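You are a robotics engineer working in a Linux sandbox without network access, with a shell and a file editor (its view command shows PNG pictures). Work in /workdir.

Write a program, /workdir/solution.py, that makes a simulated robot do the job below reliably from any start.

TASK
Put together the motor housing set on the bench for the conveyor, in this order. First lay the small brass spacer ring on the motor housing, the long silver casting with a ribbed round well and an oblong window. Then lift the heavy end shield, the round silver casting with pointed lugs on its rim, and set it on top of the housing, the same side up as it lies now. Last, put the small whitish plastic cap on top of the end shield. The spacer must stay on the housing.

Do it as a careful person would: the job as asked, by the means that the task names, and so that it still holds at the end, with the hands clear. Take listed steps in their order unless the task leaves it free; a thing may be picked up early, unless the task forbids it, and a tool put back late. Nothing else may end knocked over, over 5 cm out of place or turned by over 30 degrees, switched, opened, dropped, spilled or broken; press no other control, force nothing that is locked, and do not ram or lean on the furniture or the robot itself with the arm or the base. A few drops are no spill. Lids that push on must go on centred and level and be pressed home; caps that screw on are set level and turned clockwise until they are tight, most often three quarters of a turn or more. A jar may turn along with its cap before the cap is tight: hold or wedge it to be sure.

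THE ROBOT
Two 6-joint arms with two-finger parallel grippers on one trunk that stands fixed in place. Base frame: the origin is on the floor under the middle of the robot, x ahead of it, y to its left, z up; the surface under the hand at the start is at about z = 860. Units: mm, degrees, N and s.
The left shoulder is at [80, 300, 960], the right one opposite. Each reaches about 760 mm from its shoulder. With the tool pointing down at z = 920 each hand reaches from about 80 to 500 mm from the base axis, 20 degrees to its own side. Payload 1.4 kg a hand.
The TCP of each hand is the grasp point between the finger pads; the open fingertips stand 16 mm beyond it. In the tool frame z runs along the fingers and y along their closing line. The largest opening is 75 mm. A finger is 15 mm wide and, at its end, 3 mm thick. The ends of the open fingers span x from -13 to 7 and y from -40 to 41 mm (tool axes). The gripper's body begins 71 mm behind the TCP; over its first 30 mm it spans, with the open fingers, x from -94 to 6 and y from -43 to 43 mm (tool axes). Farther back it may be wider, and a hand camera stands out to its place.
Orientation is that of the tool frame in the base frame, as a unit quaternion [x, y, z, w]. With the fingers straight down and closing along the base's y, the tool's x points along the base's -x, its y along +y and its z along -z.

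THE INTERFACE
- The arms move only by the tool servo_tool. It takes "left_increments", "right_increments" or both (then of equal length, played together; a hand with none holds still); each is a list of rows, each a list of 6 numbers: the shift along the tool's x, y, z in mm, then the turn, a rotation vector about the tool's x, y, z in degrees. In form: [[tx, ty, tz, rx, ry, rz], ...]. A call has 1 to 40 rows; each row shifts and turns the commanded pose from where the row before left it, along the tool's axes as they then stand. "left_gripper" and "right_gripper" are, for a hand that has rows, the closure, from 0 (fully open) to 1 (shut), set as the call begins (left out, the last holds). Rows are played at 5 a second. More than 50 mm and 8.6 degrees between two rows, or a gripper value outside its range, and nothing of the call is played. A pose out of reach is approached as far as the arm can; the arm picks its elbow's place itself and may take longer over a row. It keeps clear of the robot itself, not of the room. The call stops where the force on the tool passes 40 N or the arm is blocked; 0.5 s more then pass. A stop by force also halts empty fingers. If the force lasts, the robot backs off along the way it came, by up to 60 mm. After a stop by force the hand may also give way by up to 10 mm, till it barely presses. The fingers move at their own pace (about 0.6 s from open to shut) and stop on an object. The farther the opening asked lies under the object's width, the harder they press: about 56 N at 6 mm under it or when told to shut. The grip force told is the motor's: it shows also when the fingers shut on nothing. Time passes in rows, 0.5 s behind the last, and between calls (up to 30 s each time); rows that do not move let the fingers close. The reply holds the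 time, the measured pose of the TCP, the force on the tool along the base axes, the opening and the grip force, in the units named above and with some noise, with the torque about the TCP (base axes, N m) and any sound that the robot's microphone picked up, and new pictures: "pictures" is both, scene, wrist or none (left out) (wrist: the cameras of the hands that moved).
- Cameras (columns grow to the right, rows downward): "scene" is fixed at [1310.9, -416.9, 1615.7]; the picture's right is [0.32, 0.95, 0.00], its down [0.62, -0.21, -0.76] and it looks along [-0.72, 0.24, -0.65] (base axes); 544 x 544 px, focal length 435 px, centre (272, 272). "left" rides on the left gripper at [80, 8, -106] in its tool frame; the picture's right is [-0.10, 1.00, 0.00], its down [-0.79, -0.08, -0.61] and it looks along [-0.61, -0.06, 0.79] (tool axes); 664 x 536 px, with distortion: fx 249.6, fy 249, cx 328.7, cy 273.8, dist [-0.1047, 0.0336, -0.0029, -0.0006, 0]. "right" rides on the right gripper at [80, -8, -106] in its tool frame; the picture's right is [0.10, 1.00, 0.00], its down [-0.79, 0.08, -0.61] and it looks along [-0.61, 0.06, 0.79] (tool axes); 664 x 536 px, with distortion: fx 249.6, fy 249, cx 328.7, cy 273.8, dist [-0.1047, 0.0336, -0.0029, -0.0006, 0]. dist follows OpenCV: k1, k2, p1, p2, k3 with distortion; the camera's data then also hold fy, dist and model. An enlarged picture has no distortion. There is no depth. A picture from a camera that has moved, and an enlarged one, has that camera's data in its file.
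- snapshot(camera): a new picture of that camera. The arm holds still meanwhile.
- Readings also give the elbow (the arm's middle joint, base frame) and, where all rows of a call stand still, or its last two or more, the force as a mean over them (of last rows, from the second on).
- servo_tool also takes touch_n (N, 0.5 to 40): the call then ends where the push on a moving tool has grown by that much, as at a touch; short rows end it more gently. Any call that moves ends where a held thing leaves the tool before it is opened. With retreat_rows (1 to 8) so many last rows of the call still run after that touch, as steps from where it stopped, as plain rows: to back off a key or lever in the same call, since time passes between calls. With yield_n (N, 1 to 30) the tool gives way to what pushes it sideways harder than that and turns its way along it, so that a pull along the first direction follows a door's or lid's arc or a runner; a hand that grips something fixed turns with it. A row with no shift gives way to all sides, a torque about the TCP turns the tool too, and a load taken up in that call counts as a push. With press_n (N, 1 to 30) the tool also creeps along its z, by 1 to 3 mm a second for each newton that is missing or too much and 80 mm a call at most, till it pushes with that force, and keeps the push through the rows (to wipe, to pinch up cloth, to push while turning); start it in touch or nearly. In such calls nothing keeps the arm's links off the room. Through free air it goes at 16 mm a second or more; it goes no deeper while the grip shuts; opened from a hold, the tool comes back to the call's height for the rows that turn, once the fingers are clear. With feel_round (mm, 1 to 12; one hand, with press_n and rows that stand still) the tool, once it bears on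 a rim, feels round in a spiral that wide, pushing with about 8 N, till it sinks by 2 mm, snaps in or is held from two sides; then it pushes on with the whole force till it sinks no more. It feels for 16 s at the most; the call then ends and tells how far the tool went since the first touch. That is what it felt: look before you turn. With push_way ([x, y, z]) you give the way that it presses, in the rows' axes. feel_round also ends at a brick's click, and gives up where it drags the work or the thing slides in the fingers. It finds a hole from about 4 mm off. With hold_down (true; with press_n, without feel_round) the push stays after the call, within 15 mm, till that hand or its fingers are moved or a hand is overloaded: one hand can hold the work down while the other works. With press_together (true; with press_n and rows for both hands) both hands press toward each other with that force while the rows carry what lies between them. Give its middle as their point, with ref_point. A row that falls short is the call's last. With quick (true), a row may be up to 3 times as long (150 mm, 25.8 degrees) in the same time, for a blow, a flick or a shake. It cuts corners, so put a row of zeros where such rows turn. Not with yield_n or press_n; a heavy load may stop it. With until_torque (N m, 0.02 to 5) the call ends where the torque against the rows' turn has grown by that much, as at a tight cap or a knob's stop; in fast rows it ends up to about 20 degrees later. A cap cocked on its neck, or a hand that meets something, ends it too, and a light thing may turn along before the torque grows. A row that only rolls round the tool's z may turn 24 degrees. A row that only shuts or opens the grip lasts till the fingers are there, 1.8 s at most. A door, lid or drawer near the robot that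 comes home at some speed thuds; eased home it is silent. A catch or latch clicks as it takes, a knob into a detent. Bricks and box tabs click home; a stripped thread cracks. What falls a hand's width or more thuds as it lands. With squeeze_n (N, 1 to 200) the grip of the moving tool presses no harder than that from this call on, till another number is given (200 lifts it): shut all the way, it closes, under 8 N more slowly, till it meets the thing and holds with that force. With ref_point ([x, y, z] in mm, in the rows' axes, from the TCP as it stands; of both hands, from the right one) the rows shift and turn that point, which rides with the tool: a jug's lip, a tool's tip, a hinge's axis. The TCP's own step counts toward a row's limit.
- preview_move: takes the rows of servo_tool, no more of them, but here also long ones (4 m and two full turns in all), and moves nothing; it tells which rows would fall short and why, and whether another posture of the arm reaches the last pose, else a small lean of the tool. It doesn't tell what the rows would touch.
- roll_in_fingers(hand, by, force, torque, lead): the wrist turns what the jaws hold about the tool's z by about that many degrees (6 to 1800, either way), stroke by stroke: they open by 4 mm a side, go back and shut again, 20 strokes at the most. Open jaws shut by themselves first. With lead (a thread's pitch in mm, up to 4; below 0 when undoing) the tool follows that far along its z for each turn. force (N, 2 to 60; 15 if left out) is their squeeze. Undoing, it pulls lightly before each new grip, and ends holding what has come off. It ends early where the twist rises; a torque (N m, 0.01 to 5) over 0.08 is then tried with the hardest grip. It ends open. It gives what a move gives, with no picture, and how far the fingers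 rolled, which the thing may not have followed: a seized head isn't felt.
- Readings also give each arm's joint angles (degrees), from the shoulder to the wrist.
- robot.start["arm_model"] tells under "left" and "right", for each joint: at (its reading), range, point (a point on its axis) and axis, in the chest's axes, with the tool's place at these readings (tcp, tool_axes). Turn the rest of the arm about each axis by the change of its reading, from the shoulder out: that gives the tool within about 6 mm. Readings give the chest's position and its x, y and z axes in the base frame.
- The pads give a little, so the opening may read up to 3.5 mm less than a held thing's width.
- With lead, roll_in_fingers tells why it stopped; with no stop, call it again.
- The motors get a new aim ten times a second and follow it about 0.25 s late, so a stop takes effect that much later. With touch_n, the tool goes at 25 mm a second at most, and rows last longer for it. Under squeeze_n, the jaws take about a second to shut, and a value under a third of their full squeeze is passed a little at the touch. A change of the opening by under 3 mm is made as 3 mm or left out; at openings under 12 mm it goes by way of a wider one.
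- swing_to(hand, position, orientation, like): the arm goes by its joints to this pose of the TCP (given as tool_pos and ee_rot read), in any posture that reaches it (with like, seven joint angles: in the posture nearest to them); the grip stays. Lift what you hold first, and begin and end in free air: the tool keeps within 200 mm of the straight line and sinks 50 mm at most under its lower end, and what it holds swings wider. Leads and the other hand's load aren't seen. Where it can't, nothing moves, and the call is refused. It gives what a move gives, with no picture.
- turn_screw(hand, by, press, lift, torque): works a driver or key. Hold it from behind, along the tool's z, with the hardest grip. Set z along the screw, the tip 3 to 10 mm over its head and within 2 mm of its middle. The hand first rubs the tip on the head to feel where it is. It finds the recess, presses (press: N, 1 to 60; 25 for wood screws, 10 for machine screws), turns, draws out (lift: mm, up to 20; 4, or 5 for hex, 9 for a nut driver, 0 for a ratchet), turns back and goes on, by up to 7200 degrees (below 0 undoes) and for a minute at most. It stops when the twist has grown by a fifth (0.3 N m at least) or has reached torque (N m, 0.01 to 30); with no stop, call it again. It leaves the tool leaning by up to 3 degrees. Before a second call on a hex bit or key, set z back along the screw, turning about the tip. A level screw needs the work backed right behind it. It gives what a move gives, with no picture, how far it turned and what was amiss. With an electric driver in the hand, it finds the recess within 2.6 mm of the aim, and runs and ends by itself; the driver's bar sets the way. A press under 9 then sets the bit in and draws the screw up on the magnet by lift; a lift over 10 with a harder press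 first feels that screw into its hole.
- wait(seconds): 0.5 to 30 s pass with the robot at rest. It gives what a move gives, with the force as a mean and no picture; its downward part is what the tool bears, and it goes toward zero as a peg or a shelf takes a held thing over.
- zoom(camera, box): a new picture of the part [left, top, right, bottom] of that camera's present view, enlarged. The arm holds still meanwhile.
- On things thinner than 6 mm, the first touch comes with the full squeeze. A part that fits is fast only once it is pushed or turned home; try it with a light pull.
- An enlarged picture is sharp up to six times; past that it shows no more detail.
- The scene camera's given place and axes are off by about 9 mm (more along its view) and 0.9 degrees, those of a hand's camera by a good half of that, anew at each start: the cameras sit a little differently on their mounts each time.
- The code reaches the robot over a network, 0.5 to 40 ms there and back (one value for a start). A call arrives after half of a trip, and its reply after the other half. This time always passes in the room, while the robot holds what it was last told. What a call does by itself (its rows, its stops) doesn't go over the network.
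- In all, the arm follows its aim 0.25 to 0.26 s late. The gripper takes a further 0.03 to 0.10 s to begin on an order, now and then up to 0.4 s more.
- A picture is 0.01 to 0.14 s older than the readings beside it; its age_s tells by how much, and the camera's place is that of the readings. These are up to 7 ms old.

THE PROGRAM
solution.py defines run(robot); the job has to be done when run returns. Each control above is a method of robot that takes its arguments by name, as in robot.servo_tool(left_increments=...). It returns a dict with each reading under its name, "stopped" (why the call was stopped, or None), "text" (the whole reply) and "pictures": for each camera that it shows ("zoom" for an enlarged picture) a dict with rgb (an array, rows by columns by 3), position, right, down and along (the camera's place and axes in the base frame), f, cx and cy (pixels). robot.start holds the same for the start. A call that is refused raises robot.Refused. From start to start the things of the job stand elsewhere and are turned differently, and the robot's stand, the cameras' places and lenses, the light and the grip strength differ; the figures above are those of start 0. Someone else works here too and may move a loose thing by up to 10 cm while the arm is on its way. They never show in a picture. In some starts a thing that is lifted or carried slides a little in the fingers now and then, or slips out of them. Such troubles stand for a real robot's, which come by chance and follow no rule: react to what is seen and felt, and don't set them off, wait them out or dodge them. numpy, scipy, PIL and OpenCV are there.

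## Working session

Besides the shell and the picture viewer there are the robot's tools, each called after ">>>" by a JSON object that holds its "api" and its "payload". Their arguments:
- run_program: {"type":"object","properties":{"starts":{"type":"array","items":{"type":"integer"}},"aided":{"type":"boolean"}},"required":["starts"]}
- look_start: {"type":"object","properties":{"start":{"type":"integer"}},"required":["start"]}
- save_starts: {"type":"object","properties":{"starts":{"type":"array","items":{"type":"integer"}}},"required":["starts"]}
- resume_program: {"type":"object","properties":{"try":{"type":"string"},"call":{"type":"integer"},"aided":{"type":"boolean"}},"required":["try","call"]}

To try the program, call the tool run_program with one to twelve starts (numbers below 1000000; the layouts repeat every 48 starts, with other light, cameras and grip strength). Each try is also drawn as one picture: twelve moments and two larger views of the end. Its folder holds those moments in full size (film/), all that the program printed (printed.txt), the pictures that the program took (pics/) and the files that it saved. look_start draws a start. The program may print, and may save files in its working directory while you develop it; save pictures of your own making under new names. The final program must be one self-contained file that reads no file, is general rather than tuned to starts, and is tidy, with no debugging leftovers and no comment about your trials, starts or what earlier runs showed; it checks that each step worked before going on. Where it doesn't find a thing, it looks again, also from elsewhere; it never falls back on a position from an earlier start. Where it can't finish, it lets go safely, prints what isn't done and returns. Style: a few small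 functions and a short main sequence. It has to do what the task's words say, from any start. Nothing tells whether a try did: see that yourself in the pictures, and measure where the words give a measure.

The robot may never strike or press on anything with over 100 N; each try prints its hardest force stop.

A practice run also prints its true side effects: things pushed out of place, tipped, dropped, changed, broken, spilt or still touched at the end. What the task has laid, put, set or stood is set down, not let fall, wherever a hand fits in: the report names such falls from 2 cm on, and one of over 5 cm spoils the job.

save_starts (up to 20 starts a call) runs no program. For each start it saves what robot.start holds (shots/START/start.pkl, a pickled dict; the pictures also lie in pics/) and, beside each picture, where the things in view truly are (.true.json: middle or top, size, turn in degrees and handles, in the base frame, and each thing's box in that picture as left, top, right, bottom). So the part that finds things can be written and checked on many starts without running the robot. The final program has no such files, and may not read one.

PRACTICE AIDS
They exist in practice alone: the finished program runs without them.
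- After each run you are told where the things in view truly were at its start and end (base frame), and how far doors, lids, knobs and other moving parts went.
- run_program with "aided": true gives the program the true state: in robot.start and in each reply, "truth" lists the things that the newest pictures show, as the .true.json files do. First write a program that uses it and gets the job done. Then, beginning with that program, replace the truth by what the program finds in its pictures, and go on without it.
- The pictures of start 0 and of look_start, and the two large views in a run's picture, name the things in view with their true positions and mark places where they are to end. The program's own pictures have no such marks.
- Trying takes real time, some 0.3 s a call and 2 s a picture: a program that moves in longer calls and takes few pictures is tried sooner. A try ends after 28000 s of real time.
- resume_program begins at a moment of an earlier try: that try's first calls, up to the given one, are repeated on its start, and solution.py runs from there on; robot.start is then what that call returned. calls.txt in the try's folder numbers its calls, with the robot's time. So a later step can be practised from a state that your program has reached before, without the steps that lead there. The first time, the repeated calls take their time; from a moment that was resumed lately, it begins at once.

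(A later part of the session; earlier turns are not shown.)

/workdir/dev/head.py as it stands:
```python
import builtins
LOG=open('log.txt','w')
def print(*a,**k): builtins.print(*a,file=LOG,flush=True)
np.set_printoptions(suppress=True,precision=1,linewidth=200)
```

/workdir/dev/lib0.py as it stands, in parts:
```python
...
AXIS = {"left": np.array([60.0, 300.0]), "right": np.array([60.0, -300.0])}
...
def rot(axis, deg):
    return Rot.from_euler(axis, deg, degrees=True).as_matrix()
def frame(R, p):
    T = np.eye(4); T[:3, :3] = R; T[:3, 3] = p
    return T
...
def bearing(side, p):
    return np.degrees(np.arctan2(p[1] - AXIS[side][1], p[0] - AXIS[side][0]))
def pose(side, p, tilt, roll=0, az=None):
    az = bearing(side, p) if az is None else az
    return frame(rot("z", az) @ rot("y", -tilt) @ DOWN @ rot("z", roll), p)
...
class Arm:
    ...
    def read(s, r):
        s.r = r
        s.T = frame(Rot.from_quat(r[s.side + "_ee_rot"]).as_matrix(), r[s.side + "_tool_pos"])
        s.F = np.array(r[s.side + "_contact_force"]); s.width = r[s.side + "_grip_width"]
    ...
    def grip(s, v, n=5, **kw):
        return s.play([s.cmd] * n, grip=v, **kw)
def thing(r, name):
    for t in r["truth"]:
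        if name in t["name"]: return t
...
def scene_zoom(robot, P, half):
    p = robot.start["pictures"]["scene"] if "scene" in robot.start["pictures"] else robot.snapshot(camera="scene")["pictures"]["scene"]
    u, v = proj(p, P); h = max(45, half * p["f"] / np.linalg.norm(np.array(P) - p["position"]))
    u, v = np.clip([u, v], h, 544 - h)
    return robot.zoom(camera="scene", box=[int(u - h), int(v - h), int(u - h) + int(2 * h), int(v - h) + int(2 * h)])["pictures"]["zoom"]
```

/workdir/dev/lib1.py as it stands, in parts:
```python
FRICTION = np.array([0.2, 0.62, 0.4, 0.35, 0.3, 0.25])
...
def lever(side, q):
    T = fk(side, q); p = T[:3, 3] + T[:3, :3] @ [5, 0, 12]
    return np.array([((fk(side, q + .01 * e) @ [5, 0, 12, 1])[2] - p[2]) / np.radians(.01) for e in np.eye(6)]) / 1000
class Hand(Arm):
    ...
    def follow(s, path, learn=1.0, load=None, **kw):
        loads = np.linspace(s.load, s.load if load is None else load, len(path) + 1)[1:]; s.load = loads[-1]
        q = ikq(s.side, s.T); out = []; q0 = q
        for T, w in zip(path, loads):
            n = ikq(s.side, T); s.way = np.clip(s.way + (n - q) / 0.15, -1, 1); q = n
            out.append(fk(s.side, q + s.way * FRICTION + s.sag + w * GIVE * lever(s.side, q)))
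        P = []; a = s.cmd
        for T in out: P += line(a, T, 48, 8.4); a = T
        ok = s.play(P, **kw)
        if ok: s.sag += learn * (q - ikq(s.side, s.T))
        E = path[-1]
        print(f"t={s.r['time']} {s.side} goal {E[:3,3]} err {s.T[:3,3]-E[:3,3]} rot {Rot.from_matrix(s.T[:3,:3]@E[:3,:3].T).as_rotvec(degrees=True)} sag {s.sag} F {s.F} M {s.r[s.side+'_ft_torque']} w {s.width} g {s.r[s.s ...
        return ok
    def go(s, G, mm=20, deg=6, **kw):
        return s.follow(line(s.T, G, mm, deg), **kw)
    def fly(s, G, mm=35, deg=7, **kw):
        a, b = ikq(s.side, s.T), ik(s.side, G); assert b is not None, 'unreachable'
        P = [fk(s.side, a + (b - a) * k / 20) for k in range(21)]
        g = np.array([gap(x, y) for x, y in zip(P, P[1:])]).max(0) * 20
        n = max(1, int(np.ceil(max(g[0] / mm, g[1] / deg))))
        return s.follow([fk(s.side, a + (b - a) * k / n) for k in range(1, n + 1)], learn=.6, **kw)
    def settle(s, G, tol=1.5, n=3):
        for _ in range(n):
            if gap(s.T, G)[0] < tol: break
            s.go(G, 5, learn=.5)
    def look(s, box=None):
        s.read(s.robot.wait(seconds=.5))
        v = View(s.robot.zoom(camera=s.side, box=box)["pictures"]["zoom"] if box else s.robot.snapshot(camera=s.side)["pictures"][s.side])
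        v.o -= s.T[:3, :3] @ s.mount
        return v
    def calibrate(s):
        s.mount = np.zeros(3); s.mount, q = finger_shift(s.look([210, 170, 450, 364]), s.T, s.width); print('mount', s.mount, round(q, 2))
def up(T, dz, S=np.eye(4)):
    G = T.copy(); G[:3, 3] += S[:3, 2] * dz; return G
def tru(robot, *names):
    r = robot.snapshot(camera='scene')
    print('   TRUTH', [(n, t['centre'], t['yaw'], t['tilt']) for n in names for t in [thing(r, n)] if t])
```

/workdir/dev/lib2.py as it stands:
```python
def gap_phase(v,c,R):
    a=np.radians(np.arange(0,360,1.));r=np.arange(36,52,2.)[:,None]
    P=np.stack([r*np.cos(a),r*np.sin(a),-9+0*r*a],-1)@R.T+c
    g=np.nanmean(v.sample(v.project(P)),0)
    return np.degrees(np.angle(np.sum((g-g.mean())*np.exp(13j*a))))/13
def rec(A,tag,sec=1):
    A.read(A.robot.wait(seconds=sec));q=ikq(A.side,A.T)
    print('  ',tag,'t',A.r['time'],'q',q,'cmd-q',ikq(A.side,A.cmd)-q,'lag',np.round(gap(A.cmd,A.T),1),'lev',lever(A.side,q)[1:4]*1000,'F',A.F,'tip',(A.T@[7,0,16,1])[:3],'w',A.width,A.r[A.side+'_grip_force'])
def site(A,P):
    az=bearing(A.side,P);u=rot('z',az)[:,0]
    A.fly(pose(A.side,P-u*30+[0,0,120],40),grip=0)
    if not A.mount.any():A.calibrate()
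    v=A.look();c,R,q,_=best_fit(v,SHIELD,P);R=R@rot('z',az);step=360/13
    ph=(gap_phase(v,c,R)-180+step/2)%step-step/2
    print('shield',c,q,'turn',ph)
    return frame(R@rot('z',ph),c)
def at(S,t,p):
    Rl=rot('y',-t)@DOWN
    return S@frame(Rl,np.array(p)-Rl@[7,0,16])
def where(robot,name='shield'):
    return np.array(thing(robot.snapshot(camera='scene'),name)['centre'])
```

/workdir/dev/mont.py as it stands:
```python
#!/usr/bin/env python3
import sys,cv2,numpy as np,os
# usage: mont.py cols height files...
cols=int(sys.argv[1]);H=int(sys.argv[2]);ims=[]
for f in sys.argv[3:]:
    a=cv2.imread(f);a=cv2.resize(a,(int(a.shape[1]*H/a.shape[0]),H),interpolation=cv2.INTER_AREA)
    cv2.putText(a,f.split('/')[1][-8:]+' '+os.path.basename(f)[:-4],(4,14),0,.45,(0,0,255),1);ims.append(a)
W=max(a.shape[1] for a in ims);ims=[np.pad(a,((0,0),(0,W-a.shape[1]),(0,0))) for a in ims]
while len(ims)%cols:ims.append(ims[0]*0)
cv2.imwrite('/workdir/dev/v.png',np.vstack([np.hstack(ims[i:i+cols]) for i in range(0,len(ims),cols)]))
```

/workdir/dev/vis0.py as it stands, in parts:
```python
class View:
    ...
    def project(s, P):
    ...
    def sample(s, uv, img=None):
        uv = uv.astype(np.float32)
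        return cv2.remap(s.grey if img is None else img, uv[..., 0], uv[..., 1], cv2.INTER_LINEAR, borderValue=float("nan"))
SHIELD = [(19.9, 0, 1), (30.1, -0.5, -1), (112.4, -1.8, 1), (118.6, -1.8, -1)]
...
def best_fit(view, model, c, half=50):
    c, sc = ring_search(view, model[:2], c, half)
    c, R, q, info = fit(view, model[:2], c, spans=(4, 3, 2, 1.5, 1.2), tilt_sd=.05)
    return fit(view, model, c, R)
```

```bash
cd /workdir && grep -v '^t=.*g [0-9.]* $' $(ls -d runs/*start13 | tail -1)/log.txt | cut -c1-330
```

```text
===== out 28
mount [ 8.5 -4.6 -2.8] 0.74
shield [ 513.9 -347.9  912.6] 0.9066339066339066 turn -0.4509958133560943
   grip t 12.9 q [-5.5 23.3 92.1 34.9 -1.1  0.6] cmd-q [-0.   0.5  0.6 -0.4 -0.1 -0.2] lag [6.4 0.6] lev [-433.8 -329.2  -82.2] F [ 0.5 -0.3  2.6] tip [ 511.6 -346.7  903.3] w 61.8 54.5
   ramp t 15.5 q [-5.7 23.1 92.3 34.7 -1.   0.7] cmd-q [-0.2 -1.8 -0.8 -1.8  0.1 -0.1] lag [24.7  4.5] lev [-434.3 -330.9  -83.7] F [ 1.9 -1.  -4.5] tip [ 512.  -347.9  904.7] w 61.8 54.4
   ramp t 18.2 q [-5.8 23.  92.2 34.7 -0.8  0.5] cmd-q [-0.  -2.8 -1.9 -3.2 -0.1  0.1] lag [44.7  7.9] lev [-434.5 -331.4  -84.2] F [-1.1  0.6 -8.6] tip [ 512.2 -348.5  905.6] w 61.8 54.6
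   ramp t 20.8 q [-5.6 22.8 92.3 34.6 -1.   0.6] cmd-q [-0.  -3.6 -3.5 -4.8 -0.3  0.1] lag [68.2 11.9] lev [-434.9 -332.4  -85.1] F [ -2.3   0.5 -13.3] tip [ 512.7 -347.4  906.6] w 61.8 54.4
   ramp t 23.6 q [-5.7 23.1 91.6 35.2 -1.   0.7] cmd-q [-0.1 -4.9 -4.5 -7.3 -0.3  0. ] lag [94.7 16.7] lev [-435.6 -331.9  -84.2] F [ -3.7   0.7 -18.2] tip [ 513.3 -347.9  907.4] w 61.8 54.0
   up t 26.6 q [-5.7 23.  89.8 37.9 -0.8  0.7] cmd-q [-0.1 -6.6 -5.2 -7.  -0.4 -0.1] lag [109.8  18.9] lev [-433.  -329.7  -80.6] F [ -1.    1.2 -20.9] tip [ 510.8 -347.1  914.4] w 61.8 54.1
   TRUTH [('shield', [510.0, -349.0, 890.0], -144.0, 1)]
   squeeze40 t 30.2 q [-5.7 22.9 89.9 37.8 -0.8  0.8] cmd-q [-0.1 -6.5 -5.3 -7.  -0.3 -0.2] lag [109.2  18.7] lev [-433.2 -330.2  -81. ] F [ -0.1   0.1 -21.4] tip [ 510.9 -347.1  915. ] w 61.8 33.1
   TRUTH [('shield', [510.0, -349.0, 890.0], -144.0, 1)]
   squeeze30 t 33.9 q [-5.7 22.9 89.9 37.7 -0.8  0.7] cmd-q [-0.1 -6.4 -5.3 -6.8 -0.4 -0.1] lag [108.8  18.6] lev [-433.4 -330.8  -81.6] F [  0.2  -0.3 -19.7] tip [ 511.2 -347.1  915.4] w 61.8 32.8
   TRUTH [('shield', [510.0, -349.0, 891.0], -144.0, 1)]
   squeeze24 t 37.5 q [-5.7 16.5 84.5 30.8 -0.9  0.7] cmd-q [ 0.1  0.  -0.   0.1 -0.1  0.1] lag [0.8 0. ] lev [-482.5 -407.3 -155.3] F [-0.1  0.5  0.4] tip [ 561.4 -352.2 1015.9] w 0.0 41.1
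   TRUTH [('shield', [510.0, -349.0, 884.0], -143.0, 0)]
===== in 28
shield [ 511.1 -347.3  913. ] 0.9191176470588235 turn -0.06369056687569952
   grip t 53.9 q [-5.9 23.5 94.9 32.  -0.5  0. ] cmd-q [ 0.1  0.7  0.3 -0.3  0.2 -0.2] lag [6.4 0.7] lev [-431.6 -326.2  -82.1] F [-0.3  0.8  0.7] tip [ 509.3 -347.8  890.2] w 18.9 0.0
   ramp t 58.5 q [-5.7 23.4 94.8 32.1 -0.6  0.1] cmd-q [ 0.1 -1.3 -1.  -1.7 -0.3  0.2] lag [22.8  4.1] lev [-431.8 -327.   -82.6] F [-4.  -0.3 -6. ] tip [ 509.6 -346.8  891.4] w 19.2 0.0
   ramp t 61.1 q [-5.6 23.3 94.7 32.1 -0.8  0.1] cmd-q [-0.1 -2.5 -2.2 -3.5 -0.2  0.2] lag [45.7  8.1] lev [-432.2 -327.7  -83.1] F [ 0.9  0.6 -8.2] tip [ 510.1 -346.6  892.6] w 19.2 0.0
   ramp t 63.8 q [-5.9 23.2 94.7 32.  -0.7  0. ] cmd-q [-0.  -3.5 -3.5 -5.2 -0.3  0.2] lag [69.3 12.1] lev [-432.8 -328.9  -84.2] F [  1.3   0.3 -14.7] tip [ 510.5 -348.4  893.7] w 19.2 0.0
   ramp t 66.6 q [-5.7 23.2 94.5 32.1 -0.8  0.1] cmd-q [ 0.  -4.6 -4.8 -7.1 -0.3  0.1] lag [95.  16.5] lev [-433.6 -329.6  -84.7] F [  1.6   0.  -17.7] tip [ 511.4 -347.4  894.9] w 19.2 0.1
   up t 71.6 q [-5.8 23.  91.9 35.6 -0.7  0.3] cmd-q [ 0.  -6.4 -4.6 -7.6 -0.4 -0.1] lag [106.1  18.5] lev [-432.3 -329.   -81.5] F [  9.   -1.1 -18.6] tip [ 510.1 -347.3  905.7] w 19.2 0.1
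   TRUTH [('shield', [509.0, -349.0, 894.0], -143.0, 1)]
   squeeze40 t 75.8 q [-5.8 22.9 92.  35.5 -0.8  0.1] cmd-q [ 0.  -6.3 -4.6 -7.5 -0.3  0.2] lag [105.2  18.4] lev [-432.5 -329.8  -82.2] F [  9.6  -1.  -17.6] tip [ 510.2 -347.8  906.6] w 19.2 0.0
   TRUTH [('shield', [509.0, -350.0, 895.0], -143.0, 1)]
   squeeze30 t 80.2 q [-5.8 22.9 91.8 35.7 -0.6  0.1] cmd-q [ 0.  -6.3 -4.4 -7.7 -0.5  0.1] lag [104.5  18.4] lev [-432.8 -329.9  -82.2] F [  9.1  -0.6 -17.3] tip [ 510.5 -347.5  907.2] w 19.2 0.0
   TRUTH [('shield', [509.0, -350.0, 895.0], -143.0, 1)]
   squeeze24 t 83.8 q [-5.8 22.9 91.8 35.7 -0.8  0.2] cmd-q [ 0.1 -6.3 -4.4 -7.7 -0.3  0. ] lag [104.6  18.4] lev [-432.7 -329.9  -82.2] F [  5.3   0.3 -18.9] tip [ 510.4 -348.4  907.1] w 19.2 0.1
   TRUTH [('shield', [510.0, -350.0, 896.0], -143.0, 1)]
   squeeze18 t 87.6 q [-5.8 23.  91.6 35.8 -0.7  0.2] cmd-q [ 0.  -6.3 -4.3 -7.8 -0.4  0. ] lag [104.1  18.4] lev [-433.  -329.9  -82.2] F [  0.   -0.4 -19.9] tip [ 510.8 -347.4  907.5] w 19.2 0.0
   TRUTH [('shield', [510.0, -350.0, 896.0], -143.0, 1)]
   squeeze14 t 91.2 q [-5.8 23.  91.6 35.8 -0.7  0.2] cmd-q [ 0.1 -6.3 -4.2 -7.9 -0.4  0. ] lag [103.9  18.4] lev [-433.1 -330.   -82.2] F [ -4.8  -0.9 -21.2] tip [ 510.8 -347.6  907.8] w 19.2 0.0
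   TRUTH [('shield', [510.0, -351.0, 896.0], -143.0, 1)]
   squeeze10 t 94.9 q [-5.8 22.9 91.7 35.7 -0.7  0.2] cmd-q [ 0.1 -6.3 -4.3 -7.7 -0.4  0. ] lag [103.7  18.3] lev [-433.2 -330.4  -82.6] F [ -6.4   1.4 -21. ] tip [ 510.9 -347.6  907.9] w 19.2 0.1
   TRUTH [('shield', [510.0, -350.0, 897.0], -143.0, 1)]
   squeeze7 t 98.5 q [-5.8 22.9 91.5 35.8 -0.6  0.1] cmd-q [ 0.  -6.3 -4.2 -7.8 -0.4  0.1] lag [103.3  18.3] lev [-433.5 -330.5  -82.6] F [  1.9  -1.2 -17.6] tip [ 511.2 -347.4  908.2] w 19.2 0.1
   TRUTH [('shield', [510.0, -350.0, 897.0], -143.0, 0)]
   down t 105.5 q [-5.9 23.8 94.4 32.3 -0.6  0.2] cmd-q [ 0.2  0.4  0.8 -0.7 -0.2  0. ] lag [6.7 0.5] lev [-432.4 -325.9  -81.6] F [ 3.1 -0.4  2.8] tip [ 510.1 -348.2  890.4] w 19.2 0.0
===== out 38
shield [ 512.1 -348.8  912.9] 0.926829268292683 turn -0.11180554317210323
   grip t 118.4 q [ -5.8  15.1 107.9  17.3  -0.5   0.5] cmd-q [ 0.2  0.6  0.2 -0.2 -0.4  0.2] lag [5.6 0.7] lev [-430.1 -361.2 -123.1] F [-1.8 -1.6  2. ] tip [ 508.7 -346.7  901.4] w 61.8 53.6
   ramp t 121.0 q [ -5.9  15.  107.7  17.6  -0.6   0.4] cmd-q [-0.1 -1.7 -1.6 -2.6 -0.4 -0.2] lag [34.1  5.9] lev [-430.6 -362.2 -123.5] F [-1.1  0.4 -8.1] tip [ 509.1 -347.7  903.4] w 61.8 54.0
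   ramp t 123.7 q [ -6.   15.  107.5  17.7  -0.5   0.3] cmd-q [-0.  -3.3 -2.6 -5.5 -0.6 -0.1] lag [65.7 11.5] lev [-431.4 -362.9 -124. ] F [ -3.4   0.7 -13.3] tip [ 509.8 -348.5  904.3] w 61.8 54.1
   ramp t 126.3 q [ -6.   14.9 107.2  18.1  -0.5   0.3] cmd-q [ 0.1 -4.7 -3.7 -8.8 -0.6 -0.1] lag [96.7 17.2] lev [-431.4 -363.4 -124. ] F [  0.2   0.3 -16.8] tip [ 509.8 -348.6  906. ] w 61.8 53.5
   ramp t 128.9 q [ -5.9  14.8 107.2  18.1  -0.5   0.3] cmd-q [  0.1  -6.   -4.8 -11.7  -0.6  -0.2] lag [126.8  22.4] lev [-431.5 -364.2 -124.5] F [ -2.4   0.9 -20.6] tip [ 510.1 -347.6  907.2] w 61.8 53.9
   up t 132.0 q [ -5.9  14.7 105.2  21.   -0.8   0.2] cmd-q [  0.1  -6.8  -5.2 -11.5  -0.4  -0. ] lag [134.2  23.5] lev [-430.6 -363.5 -121.2] F [ -0.2  -0.7 -20.3] tip [ 508.9 -348.6  914. ] w 61.8 53.4
   TRUTH [('shield', [508.0, -351.0, 890.0], -143.0, 1)]
t=134.0 right goal [ 503.6 -347.8  918.6] err [-1.   1.1  0.4] rot [0.4 0.8 0.1] sag [ 0.1 -0.  -0.1  0.   0.   0.3] F [ 0.9 -0.5 -1.4] M [-0.14, 0.24, -0.15] w 61.8 g 53.9 stopped in row 5 (right hand): the arm was blocked; the commanded pose is now the measured one
   down t 138.4 q [ -5.8  15.1 107.7  17.8  -0.6   0.4] cmd-q [-0.1 -0.4  0.5 -0.7 -0.4 -0.2] lag [2.5 0.8] lev [-429.3 -360.6 -122.1] F [ 4.9 -0.8  0.8] tip [ 507.9 -346.8  902. ] w 61.8 54.2
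===== out 45
shield [ 510.9 -349.3  913.2] 0.916256157635468 turn -0.17764294580474171
   grip t 152.4 q [ -5.8  11.  117.    5.4  -0.9   0.1] cmd-q [-0.1  0.7  0.4  0.6 -0.1 -0. ] lag [10.2  1.6] lev [-430.1 -379.9 -149.8] F [-1.  -0.3  1.2] tip [ 509.1 -348.1  902.5] w 61.8 54.5
   ramp t 155.0 q [ -5.9  10.8 116.8   5.6  -0.9   0.1] cmd-q [-0.3 -1.9 -0.7 -2.4  0.2 -0.1] lag [28.5  5. ] lev [-430.7 -381.  -150.4] F [ 1.9  0.2 -5.3] tip [ 509.6 -349.1  904.3] w 61.8 53.6
   ramp t 157.6 q [ -5.9  10.7 116.9   5.3  -0.8  -0. ] cmd-q [-0.3 -3.2 -2.1 -5.7  0.2 -0.1] lag [62.2 11. ] lev [-431.4 -382.5 -151.7] F [ 3.6  1.4 -9.6] tip [ 510.3 -349.2  905.9] w 61.8 54.1
   ramp t 160.3 q [ -5.9  10.6 116.7   5.5  -0.8   0. ] cmd-q [-0.3 -4.5 -3.2 -9.4  0.1 -0.2] lag [96.5 17.1] lev [-431.9 -383.5 -152.1] F [  5.7   0.8 -13.6] tip [ 510.8 -349.   907.5] w 61.8 53.7
t=161.9 right goal [ 500.4 -348.   922.2] err [ 1.6  0.7 -2.8] rot [ 0.1 -0.1  0.1] sag [-0.1  0.3 -0.4  1.   0.   0.1] F [-0.5  0.8 -2.7] M [-0.16, 0.21, -0.21] w 61.8 g 53.9 stopped in row 3 (right hand): the arm was blocked; the commanded pose is now the measured one
   ramp t 163.4 q [ -5.8  10.8 117.    5.5  -0.8   0.1] cmd-q [ 0. -0. -0.  0. -0.  0.] lag [0.2 0. ] lev [-429.8 -380.1 -149.8] F [ 1.3  0.5 -1.8] tip [ 508.8 -348.3  903.1] w 61.8 54.1
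   up t 164.9 q [ -5.8  10.8 117.    5.5  -0.8   0.1] cmd-q [ 0. -0. -0.  0. -0.  0.] lag [0.2 0. ] lev [-429.8 -380.1 -149.8] F [ 1.2  0.9 -1.8] tip [ 508.8 -348.3  903.1] w 61.8 53.5
   TRUTH [('shield', [509.0, -350.0, 884.0], -143.0, 0)]
   a t 166.4 q [ -5.8  10.8 117.    5.5  -0.8   0.1] cmd-q [ 0. -0. -0.  0. -0.  0.] lag [0.2 0. ] lev [-429.8 -380.1 -149.8] F [ 1.2  0.1 -1.7] tip [ 508.8 -348.3  903.1] w 61.8 53.8
   b t 168.0 q [ -5.8  10.8 117.    5.5  -0.8   0.1] cmd-q [ 0. -0. -0.  0. -0.  0.] lag [0.2 0. ] lev [-429.8 -380.1 -149.8] F [ 0.5  0.  -0.8] tip [ 508.8 -348.3  903.1] w 61.8 53.6
   zero t 170.6 q [ -5.8  10.8 117.    5.5  -0.8   0.1] cmd-q [ 0. -0. -0.  0. -0.  0.] lag [0.2 0. ] lev [-429.8 -380.1 -149.8] F [ 0.4 -0.7 -1.4] tip [ 508.8 -348.3  903.1] w 61.8 53.8
   up5 t 173.2 q [ -5.8  10.8 116.9   5.8  -0.8   0.1] cmd-q [-0.  -0.5 -0.6  0.9  0.  -0. ] lag [4.9 0.1] lev [-429.7 -380.  -149.4] F [ 0.  -0.1 -4.4] tip [ 508.6 -348.1  903.4] w 61.8 53.9
   TRUTH [('shield', [509.0, -350.0, 884.0], -143.0, 0)]
   TRUTH [('shield', [480.0, -347.0, 884.0], -143.0, 0)]
```

```bash
cd /workdir && python3 - <<'EOF'
s=open('dev/lib1.py').read()
s=s.replace("p = T[:3, 3] + T[:3, :3] @ [5, 0, 12]","p = T[:3, 3] + T[:3, :3] @ [14, 0, 8]").replace("@ [5, 0, 12, 1]","@ [14, 0, 8, 1]")
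s=s.replace("q + s.way * FRICTION + s.sag","q + s.way * (FRICTION + w / 19.6 * np.array([.1, .55, .2, .1, .1, 0])) + s.sag")
open('dev/lib1.py','w').write(s)
EOF
cat > dev/e11.py <<'EOF'
def run(robot):
    A=Hand(robot,'right');L=Hand(robot,'left');s=robot.start
    h=thing(s,'housing');w=np.array(h['centre'])+43*np.array([np.cos(np.radians(h['yaw'])),np.sin(np.radians(h['yaw'])),0])
    A.go(up(A.T,1010-A.T[2,3]),30)
    L.go(up(L.T,1005-L.T[2,3]),30)
    t=33
    def grab():
        P=where(robot)+[0,0,24];S=site(A,P)
        G=at(S,t,[-4,0,-11])
        A.go(up(G,30),grip=0);A.settle(up(G,30))
        A.go(G,6,learn=0)
        A.grip(1,8);rec(A,'grip');A.way[:]=0
        A.follow([up(G,k*.5) for k in range(1,11)],load=19.6,learn=0);rec(A,'ramp')
        return G
    def put(G):
        A.go(up(G,10),4,learn=0);rec(A,'above');tru(robot,'shield')
        A.go(G,2,learn=0);rec(A,'on');tru(robot,'shield')
        A.follow([G]*10,load=0,learn=0);rec(A,'down');tru(robot,'shield')
        A.grip(0,6);A.go(up(G,30),8,learn=0);tru(robot,'shield','housing')
    G=grab();tt=np.degrees(np.arccos(-G[2,2]));z0=G[2,3]
    A.go(up(G,60),6,learn=0);rec(A,'up');tru(robot,'shield')
    A.go(pose('right',[480,-310,1060],tt),6,learn=0);rec(A,'high');tru(robot,'shield')
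    L.fly(pose('left',[300,100,1050],60));L.fly(pose('left',[320,-50,975],78,0,-55));L.look();L.look([100,50,560,421])
    L.fly(pose('left',[300,100,1050],60));L.fly(pose('left',[300,300,1220],45))
    b=bearing('right',w);u=rot('z',b)[:,0];d=np.linalg.norm(w[:2]-AXIS['right'])
    for r in np.arange(0,1.01,.25):
        A.go(pose('right',[60,-300,z0+115]+rot('z',b*r)[:,0]*(420+r*90),tt),8,learn=0);rec(A,'carry')
    p=w-u*115;p[2]=z0+78
    put(pose('right',p,tt));scene_zoom(robot,p,280)
    G=grab();A.go(up(G,22),4,learn=0);rec(A,'up');tru(robot,'shield')
    G[:3,3]+=u*45;A.go(up(G,22),4,learn=0);put(G);scene_zoom(robot,p,280)
EOF
cat dev/lib0.py dev/vis0.py dev/lib1.py dev/lib2.py dev/head.py dev/e11.py > solution.py
```

```text
(no output)
```

>>> {"api": "run_program", "payload": {"starts": [13], "aided": true}}

```text
start 13: the program ran to its end; ended at 138 s after 79 calls; force stops 0; side effects: none; picture: runs/018_start13/film.png
truly, at the start (base frame, mm): twelve millimetre brass spacer middle [538.0, 296.0, 866.0], turned 79.0 degrees; motor housing middle [519.0, 80.0, 899.0], turned 0.0 degrees; end shield middle [513.0, -350.0, 884.0], turned -144.0 degrees; blanking cap middle [616.0, 294.0, 870.0], turned -120.0 degrees; kitchen scale middle [740.0, 650.0, 869.0], turned -90.0 degrees
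truly, at the end (base frame, mm): twelve millimetre brass spacer middle [538.0, 296.0, 866.0], turned 79.0 degrees; motor housing middle [519.0, 80.0, 899.0], turned 0.0 degrees; end shield middle [548.0, -321.0, 884.0], turned -143.0 degrees; blanking cap middle [616.0, 294.0, 870.0], turned -120.0 degrees; gauge plunger middle [850.0, -420.0, 1006.0], slid to -0.0 (shut 0.0, open 35.0); steel pinion middle [690.0, -650.0, 871.0], turned -90.0 degrees
truly, parts that move: gauge plunger slides from 0 (shut) to 35 (open) mm: -0 at the start, -0 to -0 on the way, -0 at the end
```

```bash
cd /workdir && R=$(ls -d runs/*start13 | tail -1); cut -c1-250 $R/log.txt; cat $R/printed.txt; python3 dev/mont.py 3 520 $R/pics/*zoom.png $R/pics/0[1-9]*left.png
```

```text
t=1.5 right goal [ 299.9 -245.2 1010. ] err [ 0.5 -0.6 -0.6] rot [ 0.   0.1 -0.1] sag [ 0.2 -0.2  0.   0.  -0.   0.1] F [-3.1 -1.8 -2.1] M [-0.01, -0.06, 0.0] w 75.1 g 0.0 
t=2.9 left goal [ 332.1  530.4 1005. ] err [ 0.3 -1.8  0.2] rot [-0.1 -0.1 -0.1] sag [ 0.2  0.3 -0.3  0.1  0.2  0.1] F [-4.9 -3.7 -3.7] M [0.04, -0.02, -0.05] w 75.1 g 0.1 
t=4.9 right goal [ 483.2 -346.7 1028. ] err [ 0.4  1.2 -0.2] rot [0.2 0.3 0.4] sag [ 0.1 -0.4  0.3 -0.2 -0.2  0.1] F [-0.2  0.5  0.1] M [0.06, 0.08, 0.0] w 75.1 g 0.0 
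mount [ 9.1 -4.3 -3.1] 0.73
shield [ 514.3 -348.5  912.4] 0.918918918918919 turn -0.5140364638716122
t=8.6 right goal [ 507.4 -347.6  948.4] err [0.1 1.  1. ] rot [-0.1 -0.5 -0.2] sag [-0.1  0.  -0.2  0.3  0.1 -0.2] F [-0.3  0.5  2.3] M [0.03, 0.1, 0.01] w 75.1 g 0.0 
t=10.3 right goal [ 507.4 -347.6  918.4] err [-1.4  0.1 -0.9] rot [0.1 0.6 0.3] sag [-0.1  0.  -0.2  0.3  0.1 -0.2] F [-0.3 -0.6  1.6] M [0.02, 0.07, 0.0] w 75.1 g 0.1 
   grip t 14.2 q [-5.7 19.4 99.8 26.9 -1.   0.6] cmd-q [-0.2  0.5  0.6 -0.8  0.2 -0.5] lag [5.7 0.4] lev [-421.3 -333.6  -90.4] F [-2.3 -0.3  1.7] tip [ 509.1 -347.2  900.6] w 61.8 54.0
t=16.7 right goal [ 507.4 -347.6  923.4] err [0.2 0.7 1. ] rot [-0.  -0.1  0.3] sag [-0.1  0.  -0.2  0.3  0.1 -0.2] F [ -4.5  -0.2 -22.9] M [0.03, -0.19, 0.09] w 61.8 g 54.3 
   ramp t 18.2 q [-5.7 18.8 99.2 27.3 -1.   0.5] cmd-q [-0.2 -7.  -5.4 -9.8 -0.7 -0.2] lag [128.2  22.2] lev [-423.2 -337.9  -93.5] F [  0.7  -0.7 -22.5] tip [ 511.  -348.   907.7] w 61.8 54.1
t=20.1 right goal [ 507.4 -347.6  978.4] err [ 47.2  -6.2 103.3] rot [ -2.9 -23.9  -0.2] sag [-0.1  0.  -0.2  0.3  0.1 -0.2] F [ 1.3 -0.3 -0.5] M [-0.01, -0.02, -0.02] w 0.0 g 30.4 stopped in row 5 (right hand): the held thing left the tool; the comm
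   up t 21.6 q [-5.7  9.6 88.7 23.1 -1.6  0.4] cmd-q [ 0. -0. -0.  0. -0.  0.] lag [0.1 0. ] lev [-477.1 -432.9 -181.7] F [ 1.5  0.1 -0.3] tip [ 564.5 -355.3 1067.3] w 0.0 30.6
   TRUTH [('shield', [513.0, -350.0, 884.0], -144.0, 0)]
t=25.7 right goal [ 480. -310. 1060.] err [32.9 -0.1 93.2] rot [ -0.3 -20.1   0.5] sag [-0.1  0.  -0.2  0.3  0.1 -0.2] F [-4.6  0.4 -4.6] M [-0.01, -0.08, 0.02] w 0.0 g 30.3 
   high t 27.2 q [-1.4  7.4 71.4 46.6  0.5 -0.3] cmd-q [ 0.3  0.6 -0.4  0.3  0.  -0.1] lag [3.9 0.6] lev [-431.4 -397.6 -168.9] F [-2.2 -0.4 -2.5] tip [ 521.9 -310.1 1138.3] w 0.0 30.6
   TRUTH [('shield', [513.0, -350.0, 884.0], -144.0, 0)]
t=30.8 left goal [ 300.  100. 1050.] err [-0.6 -0.2  2.5] rot [ 0.  -0.8  0.2] sag [ 0.6  0.5 -0.4  0.2 -0.4  0. ] F [1.4 0.2 3.1] M [0.09, 0.06, -0.04] w 75.1 g 0.1 
t=32.7 left goal [320. -50. 975.] err [ 2.9  0.5 -5.1] rot [ 0.8 -0.1  0.1] sag [ 0.4 -0.1 -0.2  0.3 -0.4 -0.3] F [ 0.2 -0.1  2.9] M [0.04, 0.09, 0.02] w 75.1 g 0.1 
t=36.7 left goal [ 300.  100. 1050.] err [-1.2 -0.4  0.3] rot [-0.1 -0.4  0.3] sag [ 0.7  0.2 -0.5  0.6 -0.9 -0.2] F [ 0.9 -0.1 -3.4] M [-0.06, -0.07, -0.02] w 75.1 g 0.1 
t=39.0 left goal [ 300.  300. 1220.] err [-1.5 -2.9 -1.1] rot [-0.3  0.2 -0.4] sag [ 1.1  0.4 -0.7  0.5 -0.8  0. ] F [-1.9 -2.  -6.6] M [-0.02, -0.13, 0.04] w 75.1 g 0.1 
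t=43.5 right goal [ 480.  -300.  1033.4] err [36.3 -0.2 89. ] rot [ -0.  -19.2  -0.3] sag [-0.1  0.  -0.2  0.3  0.1 -0.2] F [-5.9  0.7 -5.5] M [-0.08, -0.12, -0.03] w 0.0 g 30.6 
   carry t 45.0 q [ 0.1  6.3 79.7 40.6 -0.3  0.2] cmd-q [ 0.1  0.4  0.2 -0.1 -0.  -0.2] lag [4.7 0.6] lev [-434.1 -405.3 -165.1] F [-1.7 -0.4 -1.9] tip [ 524.7 -299.7 1106.2] w 0.0 30.4
t=49.1 right goal [ 496.7 -228.6 1033.4] err [35.4  5.8 99. ] rot [  3.4 -20.2   0.4] sag [-0.1  0.  -0.2  0.3  0.1 -0.2] F [-0.5 -0.3 -1. ] M [-0.01, 0.02, -0.04] w 0.0 g 30.4 
   carry t 50.6 q [ 9.2 10.9 72.7 41.5  0.2 -0.2] cmd-q [ 0.3  0.7 -0.5  0.3  0.3 -0.1] lag [4.6 0.8] lev [-456.9 -406.9 -170.1] F [-2.9 -0.2 -3.1] tip [ 541.1 -221.3 1117.4] w 0.0 30.1
t=54.9 right goal [ 500.8 -152.  1033.4] err [ 32.   10.5 105.1] rot [  6.7 -19.7   0.2] sag [-0.1  0.  -0.2  0.3  0.1 -0.2] F [-8.8 -2.7 -6.7] M [0.01, -0.07, -0.03] w 0.0 g 30.4 
   carry t 56.5 q [18.6 16.2 64.8 43.7  0.3 -0.1] cmd-q [ 0.2  0.6 -0.  -0.   0.1  0.2] lag [5.9 0.6] lev [-477.4 -403.9 -171.3] F [-3.8 -1.9 -2.9] tip [ 541.3 -137.4 1123.5] w 0.0 30.7
t=61.0 right goal [ 491.1  -72.3 1033.4] err [ 28.   14.6 107.1] rot [  9.6 -18.3  -0.1] sag [-0.1  0.  -0.2  0.3  0.1 -0.2] F [-8.7 -4.7 -7.8] M [0.06, -0.1, -0.08] w 0.0 g 30.4 
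   carry t 62.5 q [27.8 22.1 56.  46.6  0.2  0.1] cmd-q [ 0.3  0.5  0.  -0.2  0.1 -0. ] lag [4.9 0.5] lev [-497.7 -398.5 -171.1] F [-5.  -3.1 -3.7] tip [ 527.   -53.1 1126. ] w 0.0 30.1
t=67.2 right goal [ 466.6    7.8 1033.4] err [ 23.6  17.3 113.4] rot [ 12.9 -17.4   0.3] sag [-0.1  0.  -0.2  0.3  0.1 -0.2] F [-2.9 -1.7 -3.2] M [-0.01, -0.09, -0.01] w 0.0 g 30.2 
   carry t 68.7 q [37.1 28.1 46.2 49.5  0.1 -0.4] cmd-q [ 0.3  1.1 -1.   0.9  0.3  0.4] lag [7.  1.1] lev [-518.2 -393.9 -174.2] F [-2.5 -2.2 -2.5] tip [ 497.7   30.9 1132.1] w 0.0 30.6
t=77.1 right goal [ 470.3   10.6 1006.4] err [ 25.1  21.3 113.3] rot [ 13.1 -16.8   0.3] sag [-0.1  0.  -0.2  0.3  0.1 -0.2] F [-1.9 -1.8 -0.8] M [0.02, -0.06, 0.0] w 0.0 g 30.4 
   above t 78.6 q [37.2 27.  54.5 42.6  0.3  0. ] cmd-q [ 0.1  1.3 -0.5  0.9 -0.2  0. ] lag [10.9  1.6] lev [-526.3 -406.5 -173. ] F [-2.1 -2.1  0.7] tip [ 502.8   37.6 1104.7] w 0.0 30.2
   TRUTH [('shield', [513.0, -350.0, 884.0], -144.0, 0)]
t=93.0 right goal [470.3  10.6 996.4] err [ 28.8  19.7 107.5] rot [ 12.1 -16.1   0.1] sag [-0.1  0.  -0.2  0.3  0.1 -0.2] F [-3.6 -1.9 -3.9] M [0.03, -0.04, 0.01] w 0.0 g 30.1 
   on t 94.6 q [36.9 27.3 56.9 41.1  0.4 -0.2] cmd-q [ 0.3  0.4  0.2 -0.3 -0.7  0.2] lag [5.1 0.6] lev [-528.  -406.8 -169. ] F [-4.3 -3.1 -4.2] tip [ 506.3   35.9 1089. ] w 0.0 30.6
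   TRUTH [('shield', [513.0, -350.0, 884.0], -144.0, 0)]
t=97.1 right goal [470.3  10.6 996.4] err [-1.  -1.4  1.9] rot [-0.   0.1  0.1] sag [-0.1  0.  -0.2  0.3  0.1 -0.2] F [2.5 1.4 3.1] M [-0.04, 0.02, -0.01] w 0.0 g 30.5 
   down t 98.6 q [37.  33.1 61.6 51.   0.2 -0.3] cmd-q [ 0.2  0.9  0.2  0.2 -0.4  0.4] lag [9.1 1.3] lev [-485.4 -341.   -91.9] F [-0.1  0.6  1.2] tip [471.7  10.5 980.1] w 0.0 30.4
   TRUTH [('shield', [513.0, -350.0, 884.0], -144.0, 0)]
t=102.1 right goal [ 470.3   10.6 1026.4] err [-0.8 -1.8  1.4] rot [-0.2  0.2  0.2] sag [-0.1  0.  -0.2  0.3  0.1 -0.2] F [-6.8 -5.4 -4.6] M [0.04, -0.02, -0.01] w 74.8 g 0.0 
   TRUTH [('shield', [513.0, -350.0, 884.0], -144.0, 0), ('housing', [519.0, 80.0, 899.0], 0.0, 0)]
t=105.1 right goal [ 483.2 -346.7 1028. ] err [ 1.4 -5.   0.3] rot [-0.3  0.3 -0.3] sag [ 0.3 -0.4  0.4 -0.   0.1  0.1] F [ 7.6 -0.5  3.7] M [-0.04, 0.04, -0.01] w 74.8 g 0.1 
shield [ 514.9 -348.5  913.3] 0.9264705882352942 turn -0.313889234825929
t=107.7 right goal [ 507.9 -347.7  949.4] err [-0.5  0.8  0.3] rot [-0.1 -0.2  0.3] sag [ 0.2 -0.1 -0.   0.3  0.   0.3] F [ 0.  -0.5  2.6] M [0.02, 0.08, 0.03] w 74.8 g 0.0 
t=109.4 right goal [ 507.9 -347.7  919.4] err [-0.7  0.8  0.8] rot [ 0.3  0.1 -0. ] sag [ 0.2 -0.1 -0.   0.3  0.   0.3] F [ 1.6 -0.4  3.1] M [-0.01, 0.12, 0.03] w 74.8 g 0.1 
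   grip t 113.2 q [-5.7 19.2 99.8 26.6 -0.8  0.6] cmd-q [ 0.2  0.6  0.4 -0.3 -0.3  0.3] lag [6.9 0.8] lev [-422.6 -335.8  -92.4] F [-2.2 -0.3  1.8] tip [ 510.4 -347.1  902.6] w 61.8 54.0
t=115.8 right goal [ 507.9 -347.7  924.4] err [ 0.6 -0.9  3.8] rot [ 0.4 -0.2 -0. ] sag [ 0.2 -0.1 -0.   0.3  0.   0.3] F [ -7.1   1.4 -22.6] M [-0.03, -0.22, -0.02] w 61.8 g 53.5 
   ramp t 117.3 q [-6.1 18.7 98.6 27.8 -0.4  0.4] cmd-q [  0.3  -6.9  -4.9 -10.1  -0.8  -0. ] lag [124.7  21.9] lev [-424.4 -339.7  -94.4] F [ -0.9   1.1 -21.4] tip [ 512.1 -349.1  911.6] w 61.8 53.7
t=118.6 right goal [ 507.9 -347.7  941.4] err [ 1.2  1.3 -0.2] rot [ 0.3 -0.2  0.2] sag [ 0.2 -0.1 -0.   0.3  0.   0.3] F [  0.2  -0.9 -22. ] M [0.01, -0.15, 0.02] w 61.8 g 54.0 
   up t 120.1 q [-5.8 18.2 96.2 30.7 -0.5  0.5] cmd-q [ 0.5 -7.2 -5.5 -9.3 -1.  -0.1] lag [127.3  22. ] lev [-424.8 -342.2  -94.3] F [  0.8  -0.7 -22.5] tip [ 512.7 -346.8  924.4] w 61.8 54.1
   TRUTH [('shield', [513.0, -350.0, 900.0], -144.0, 0)]
t=122.9 right goal [ 543.8 -320.5  941.4] err [0.8 1.8 1.7] rot [ 0.4 -0.2  0.5] sag [ 0.2 -0.1 -0.   0.3  0.   0.3] F [ -7.4  -0.1 -21.1] M [0.05, -0.15, 0.06] w 61.8 g 54.1 
t=124.7 right goal [ 543.8 -320.5  929.4] err [-5.   1.7 -9.6] rot [ 0.8  2.3 -0.1] sag [ 0.2 -0.1 -0.   0.3  0.   0.3] F [ 2.5  0.2 -3.6] M [-0.16, 0.27, -0.08] w 61.6 g 53.9 stopped in row 4 (right hand): the arm was blocked; the commanded pose is 
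   above t 126.2 q [-1.7 27.3 87.3 33.3 -2.6  4.2] cmd-q [-0. -0.  0.  0.  0. -0.] lag [0.1 0. ] lev [-451.7 -330.4  -82.6] F [ 1.4 -0.8 -2.6] tip [ 541.5 -319.1  902.4] w 61.8 54.4
   TRUTH [('shield', [545.0, -322.0, 884.0], -144.0, 0)]
t=128.2 right goal [ 543.8 -320.5  919.4] err [-5.3  4.4  0.4] rot [ 0.3  0.7 -0.1] sag [ 0.2 -0.1 -0.   0.3  0.   0.3] F [-2.5  0.5 -3.5] M [-0.09, 0.09, -0.13] w 61.8 g 54.0 stopped in row 5 (right hand): the arm was blocked; the commanded pose is 
   on t 129.7 q [-1.2 25.9 90.1 30.3 -3.2  4.4] cmd-q [ 0. -0. -0.  0.  0.  0.] lag [0.2 0. ] lev [-451.6 -336.1  -89.5] F [-1.3 -0.2 -2.9] tip [ 541.6 -316.5  902.4] w 61.8 53.8
   TRUTH [('shield', [545.0, -321.0, 884.0], -144.0, 0)]
t=132.7 right goal [ 543.8 -320.5  919.4] err [-1.9  1.7  0.2] rot [0.2 0.5 0. ] sag [ 0.2 -0.1 -0.   0.3  0.   0.3] F [-0.7  0.7 -0.3] M [0.18, -0.04, 0.05] w 61.8 g 54.4 
   down t 134.2 q [-1.5 26.5 89.3 30.3 -3.2  4. ] cmd-q [-0.2  0.6 -0.3 -0.7 -0.3 -0.2] lag [4.9 0.6] lev [-455.  -337.2  -90.5] F [-3.7 -0.1 -1. ] tip [ 544.9 -319.3  902.3] w 61.8 54.1
   TRUTH [('shield', [548.0, -321.0, 884.0], -143.0, 0)]
t=137.4 right goal [ 543.8 -320.5  949.4] err [5.  0.4 7.5] rot [-0.3 -1.9  0. ] sag [ 0.2 -0.1 -0.   0.3  0.   0.3] F [-0.2 -0.5 -2.7] M [0.04, -0.07, 0.01] w 74.8 g 0.1 
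   TRUTH [('shield', [548.0, -321.0, 884.0], -143.0, 0), ('housing', [519.0, 80.0, 899.0], 0.0, 0)]
```

View /workdir/dev/v.png

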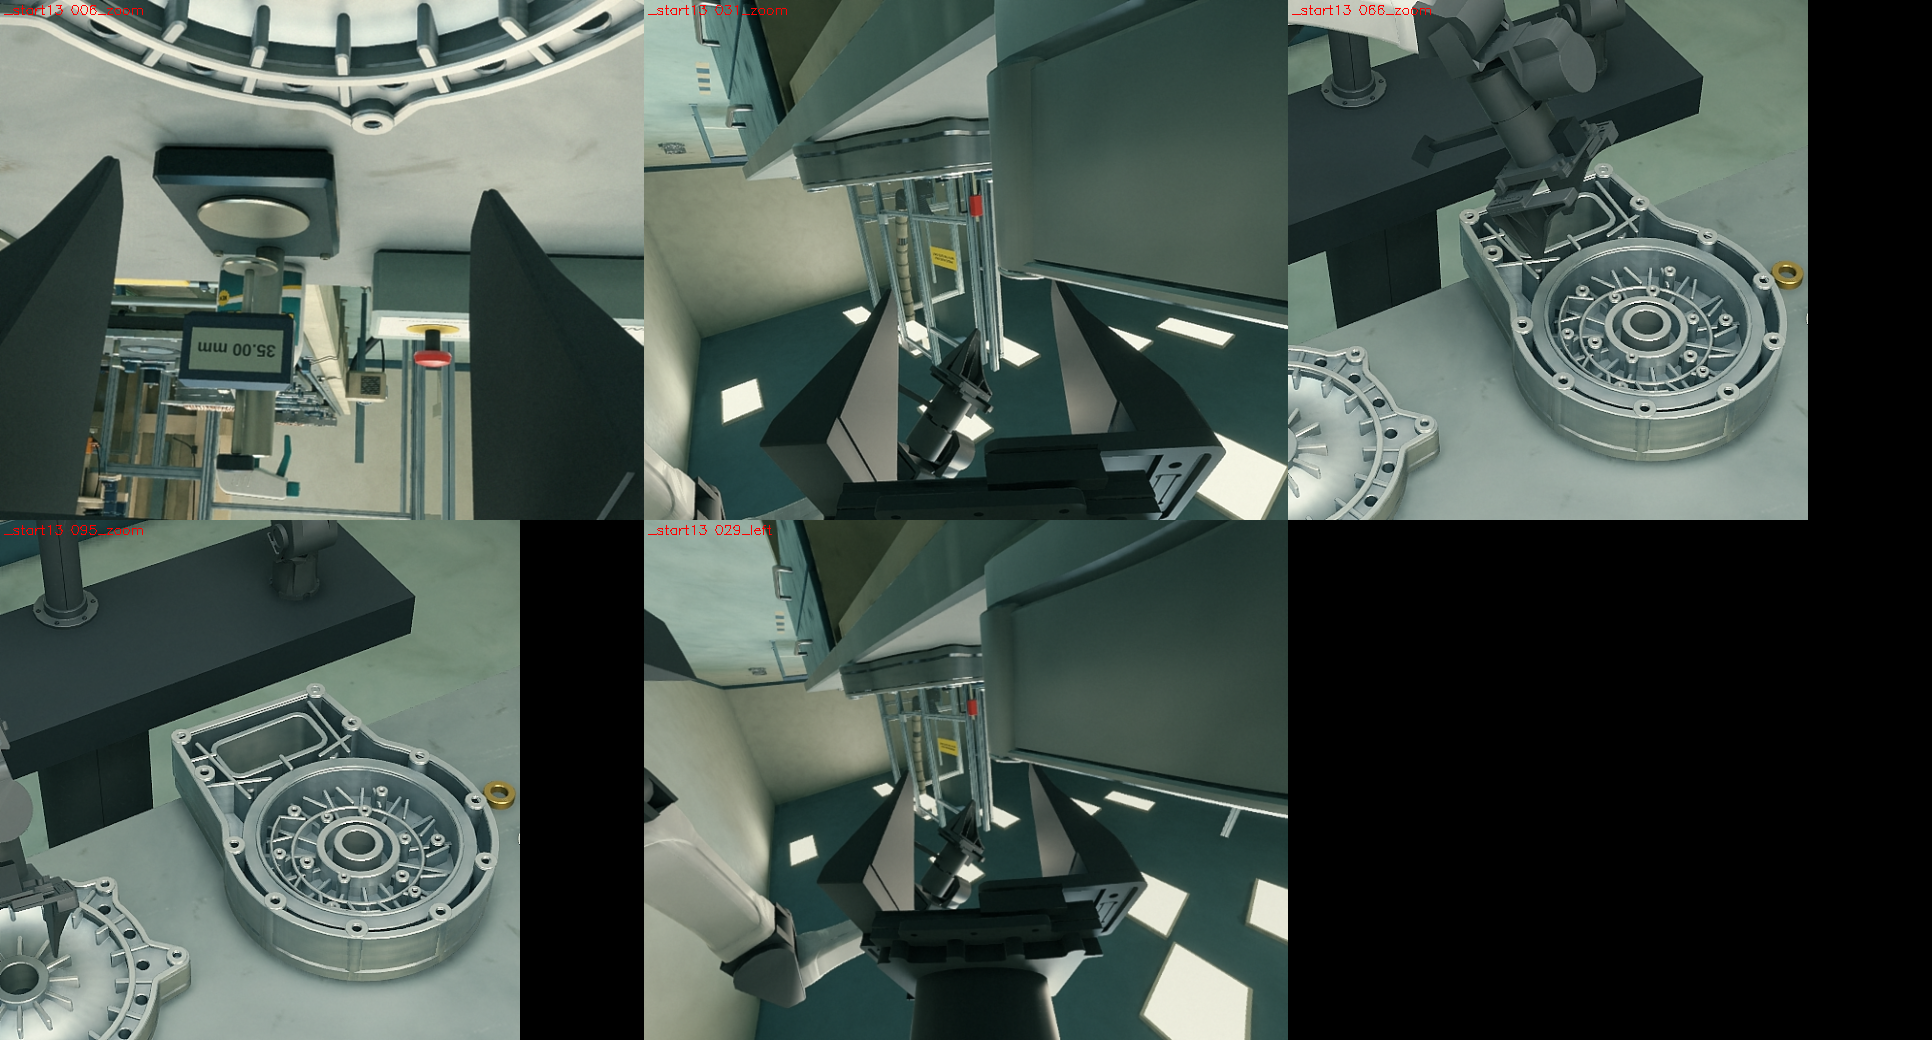

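```bash
cd /workdir && cat > dev/e12.py <<'EOF'
def hinge(S,phi,ang):
    E=S@frame(rot('z',phi),[0,0,0]);H=E@frame(np.eye(3),[-147,0,-48])
    return H@frame(rot('y',-ang),[0,0,0])@np.linalg.inv(H)
def run(robot):
    A=Hand(robot,'right');L=Hand(robot,'left');s=robot.start
    h=thing(s,'housing');w=np.array(h['centre'])+43*np.array([np.cos(np.radians(h['yaw'])),np.sin(np.radians(h['yaw'])),0])
    A.go(up(A.T,1010-A.T[2,3]),30)
    L.go(up(L.T,1005-L.T[2,3]),30)
    P=where(robot)+[0,0,24]
    az=bearing('right',P);u=rot('z',az)[:,0]
    A.fly(pose('right',P-u*10+[0,0,210],50),grip=0);A.calibrate()
    v=A.look();c,R,q,_=best_fit(v,SHIELD,P);S=frame(R,c);print(c,q)
    ax=np.arange(-200,200,.5);X,Y=np.meshgrid(ax,-ax)
    o=v.sample(v.project(np.stack([X,Y,0*X-5],-1)@R.T+c),v.rgb);cv2.imwrite('ortho.png',o[:,:,::-1])
    phi=az+90
    G=at(S@frame(rot('z',phi-90),[0,0,0]),30,[-4,126,-15])
    A.go(up(G,40));A.settle(up(G,40))
    A.go(G,6,learn=0);scene_zoom(robot,G[:3,3],100)
    A.grip(1,8);rec(A,'grip');A.way[:]=0;G=A.T.copy()
    A.follow([hinge(S,phi,k*.1)@G for k in range(1,9)],load=10.5,learn=0);rec(A,'ramp')
    for a in (0,7,14,21):
        A.follow([hinge(S,phi,a+k)@G for k in range(1,8)],learn=0);rec(A,'raise');tru(robot,'shield')
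    scene_zoom(robot,P,260)
    e=rot('z',phi)[:,0]
    L.fly(pose('left',P+e*300+[-60,0,120],60));L.fly(pose('left',P+e*270+[-60,0,45],62,0,phi-170));L.look();L.look([100,50,560,421])
    L.go(up(L.T,100));L.fly(pose('left',[300,300,1220],45))
    for a in (28,21,14,7):
        A.follow([hinge(S,phi,a-k)@G for k in range(1,8)],learn=0);rec(A,'lower');tru(robot,'shield')
    A.follow([G]*8,load=0,learn=0);rec(A,'down');A.grip(0,6);A.go(up(G,50),8,learn=0);tru(robot,'shield')
EOF
cat dev/lib0.py dev/vis0.py dev/lib1.py dev/lib2.py dev/head.py dev/e12.py > solution.py
```

```text
(no output)
```

>>> {"api": "run_program", "payload": {"starts": [19], "aided": true}}

```text
start 19: the program ran to its end; ended at 66 s after 55 calls; force stops 0; side effects: none; picture: runs/019_start19/film.png
truly, at the start (base frame, mm): twelve millimetre brass spacer middle [373.0, 494.0, 866.0], turned -73.0 degrees; motor housing middle [645.0, 240.0, 899.0], turned 8.0 degrees; end shield middle [490.0, -179.0, 884.0], turned 52.0 degrees; blanking cap middle [570.0, 562.0, 870.0], turned -5.0 degrees; steel pinion middle [640.0, -500.0, 871.0], turned -90.0 degrees
truly, at the end (base frame, mm): twelve millimetre brass spacer middle [373.0, 494.0, 866.0], turned -73.0 degrees; motor housing middle [645.0, 240.0, 899.0], turned 8.0 degrees; end shield middle [490.0, -179.0, 884.0], turned 52.0 degrees; blanking cap middle [570.0, 562.0, 870.0], turned -5.0 degrees; gauge plunger middle [800.0, -270.0, 1006.0], slid to -0.0 (shut 0.0, open 35.0)
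truly, parts that move: gauge plunger slides from 0 (shut) to 35 (open) mm: -0 at the start, -0 to -0 on the way, -0 at the end
```

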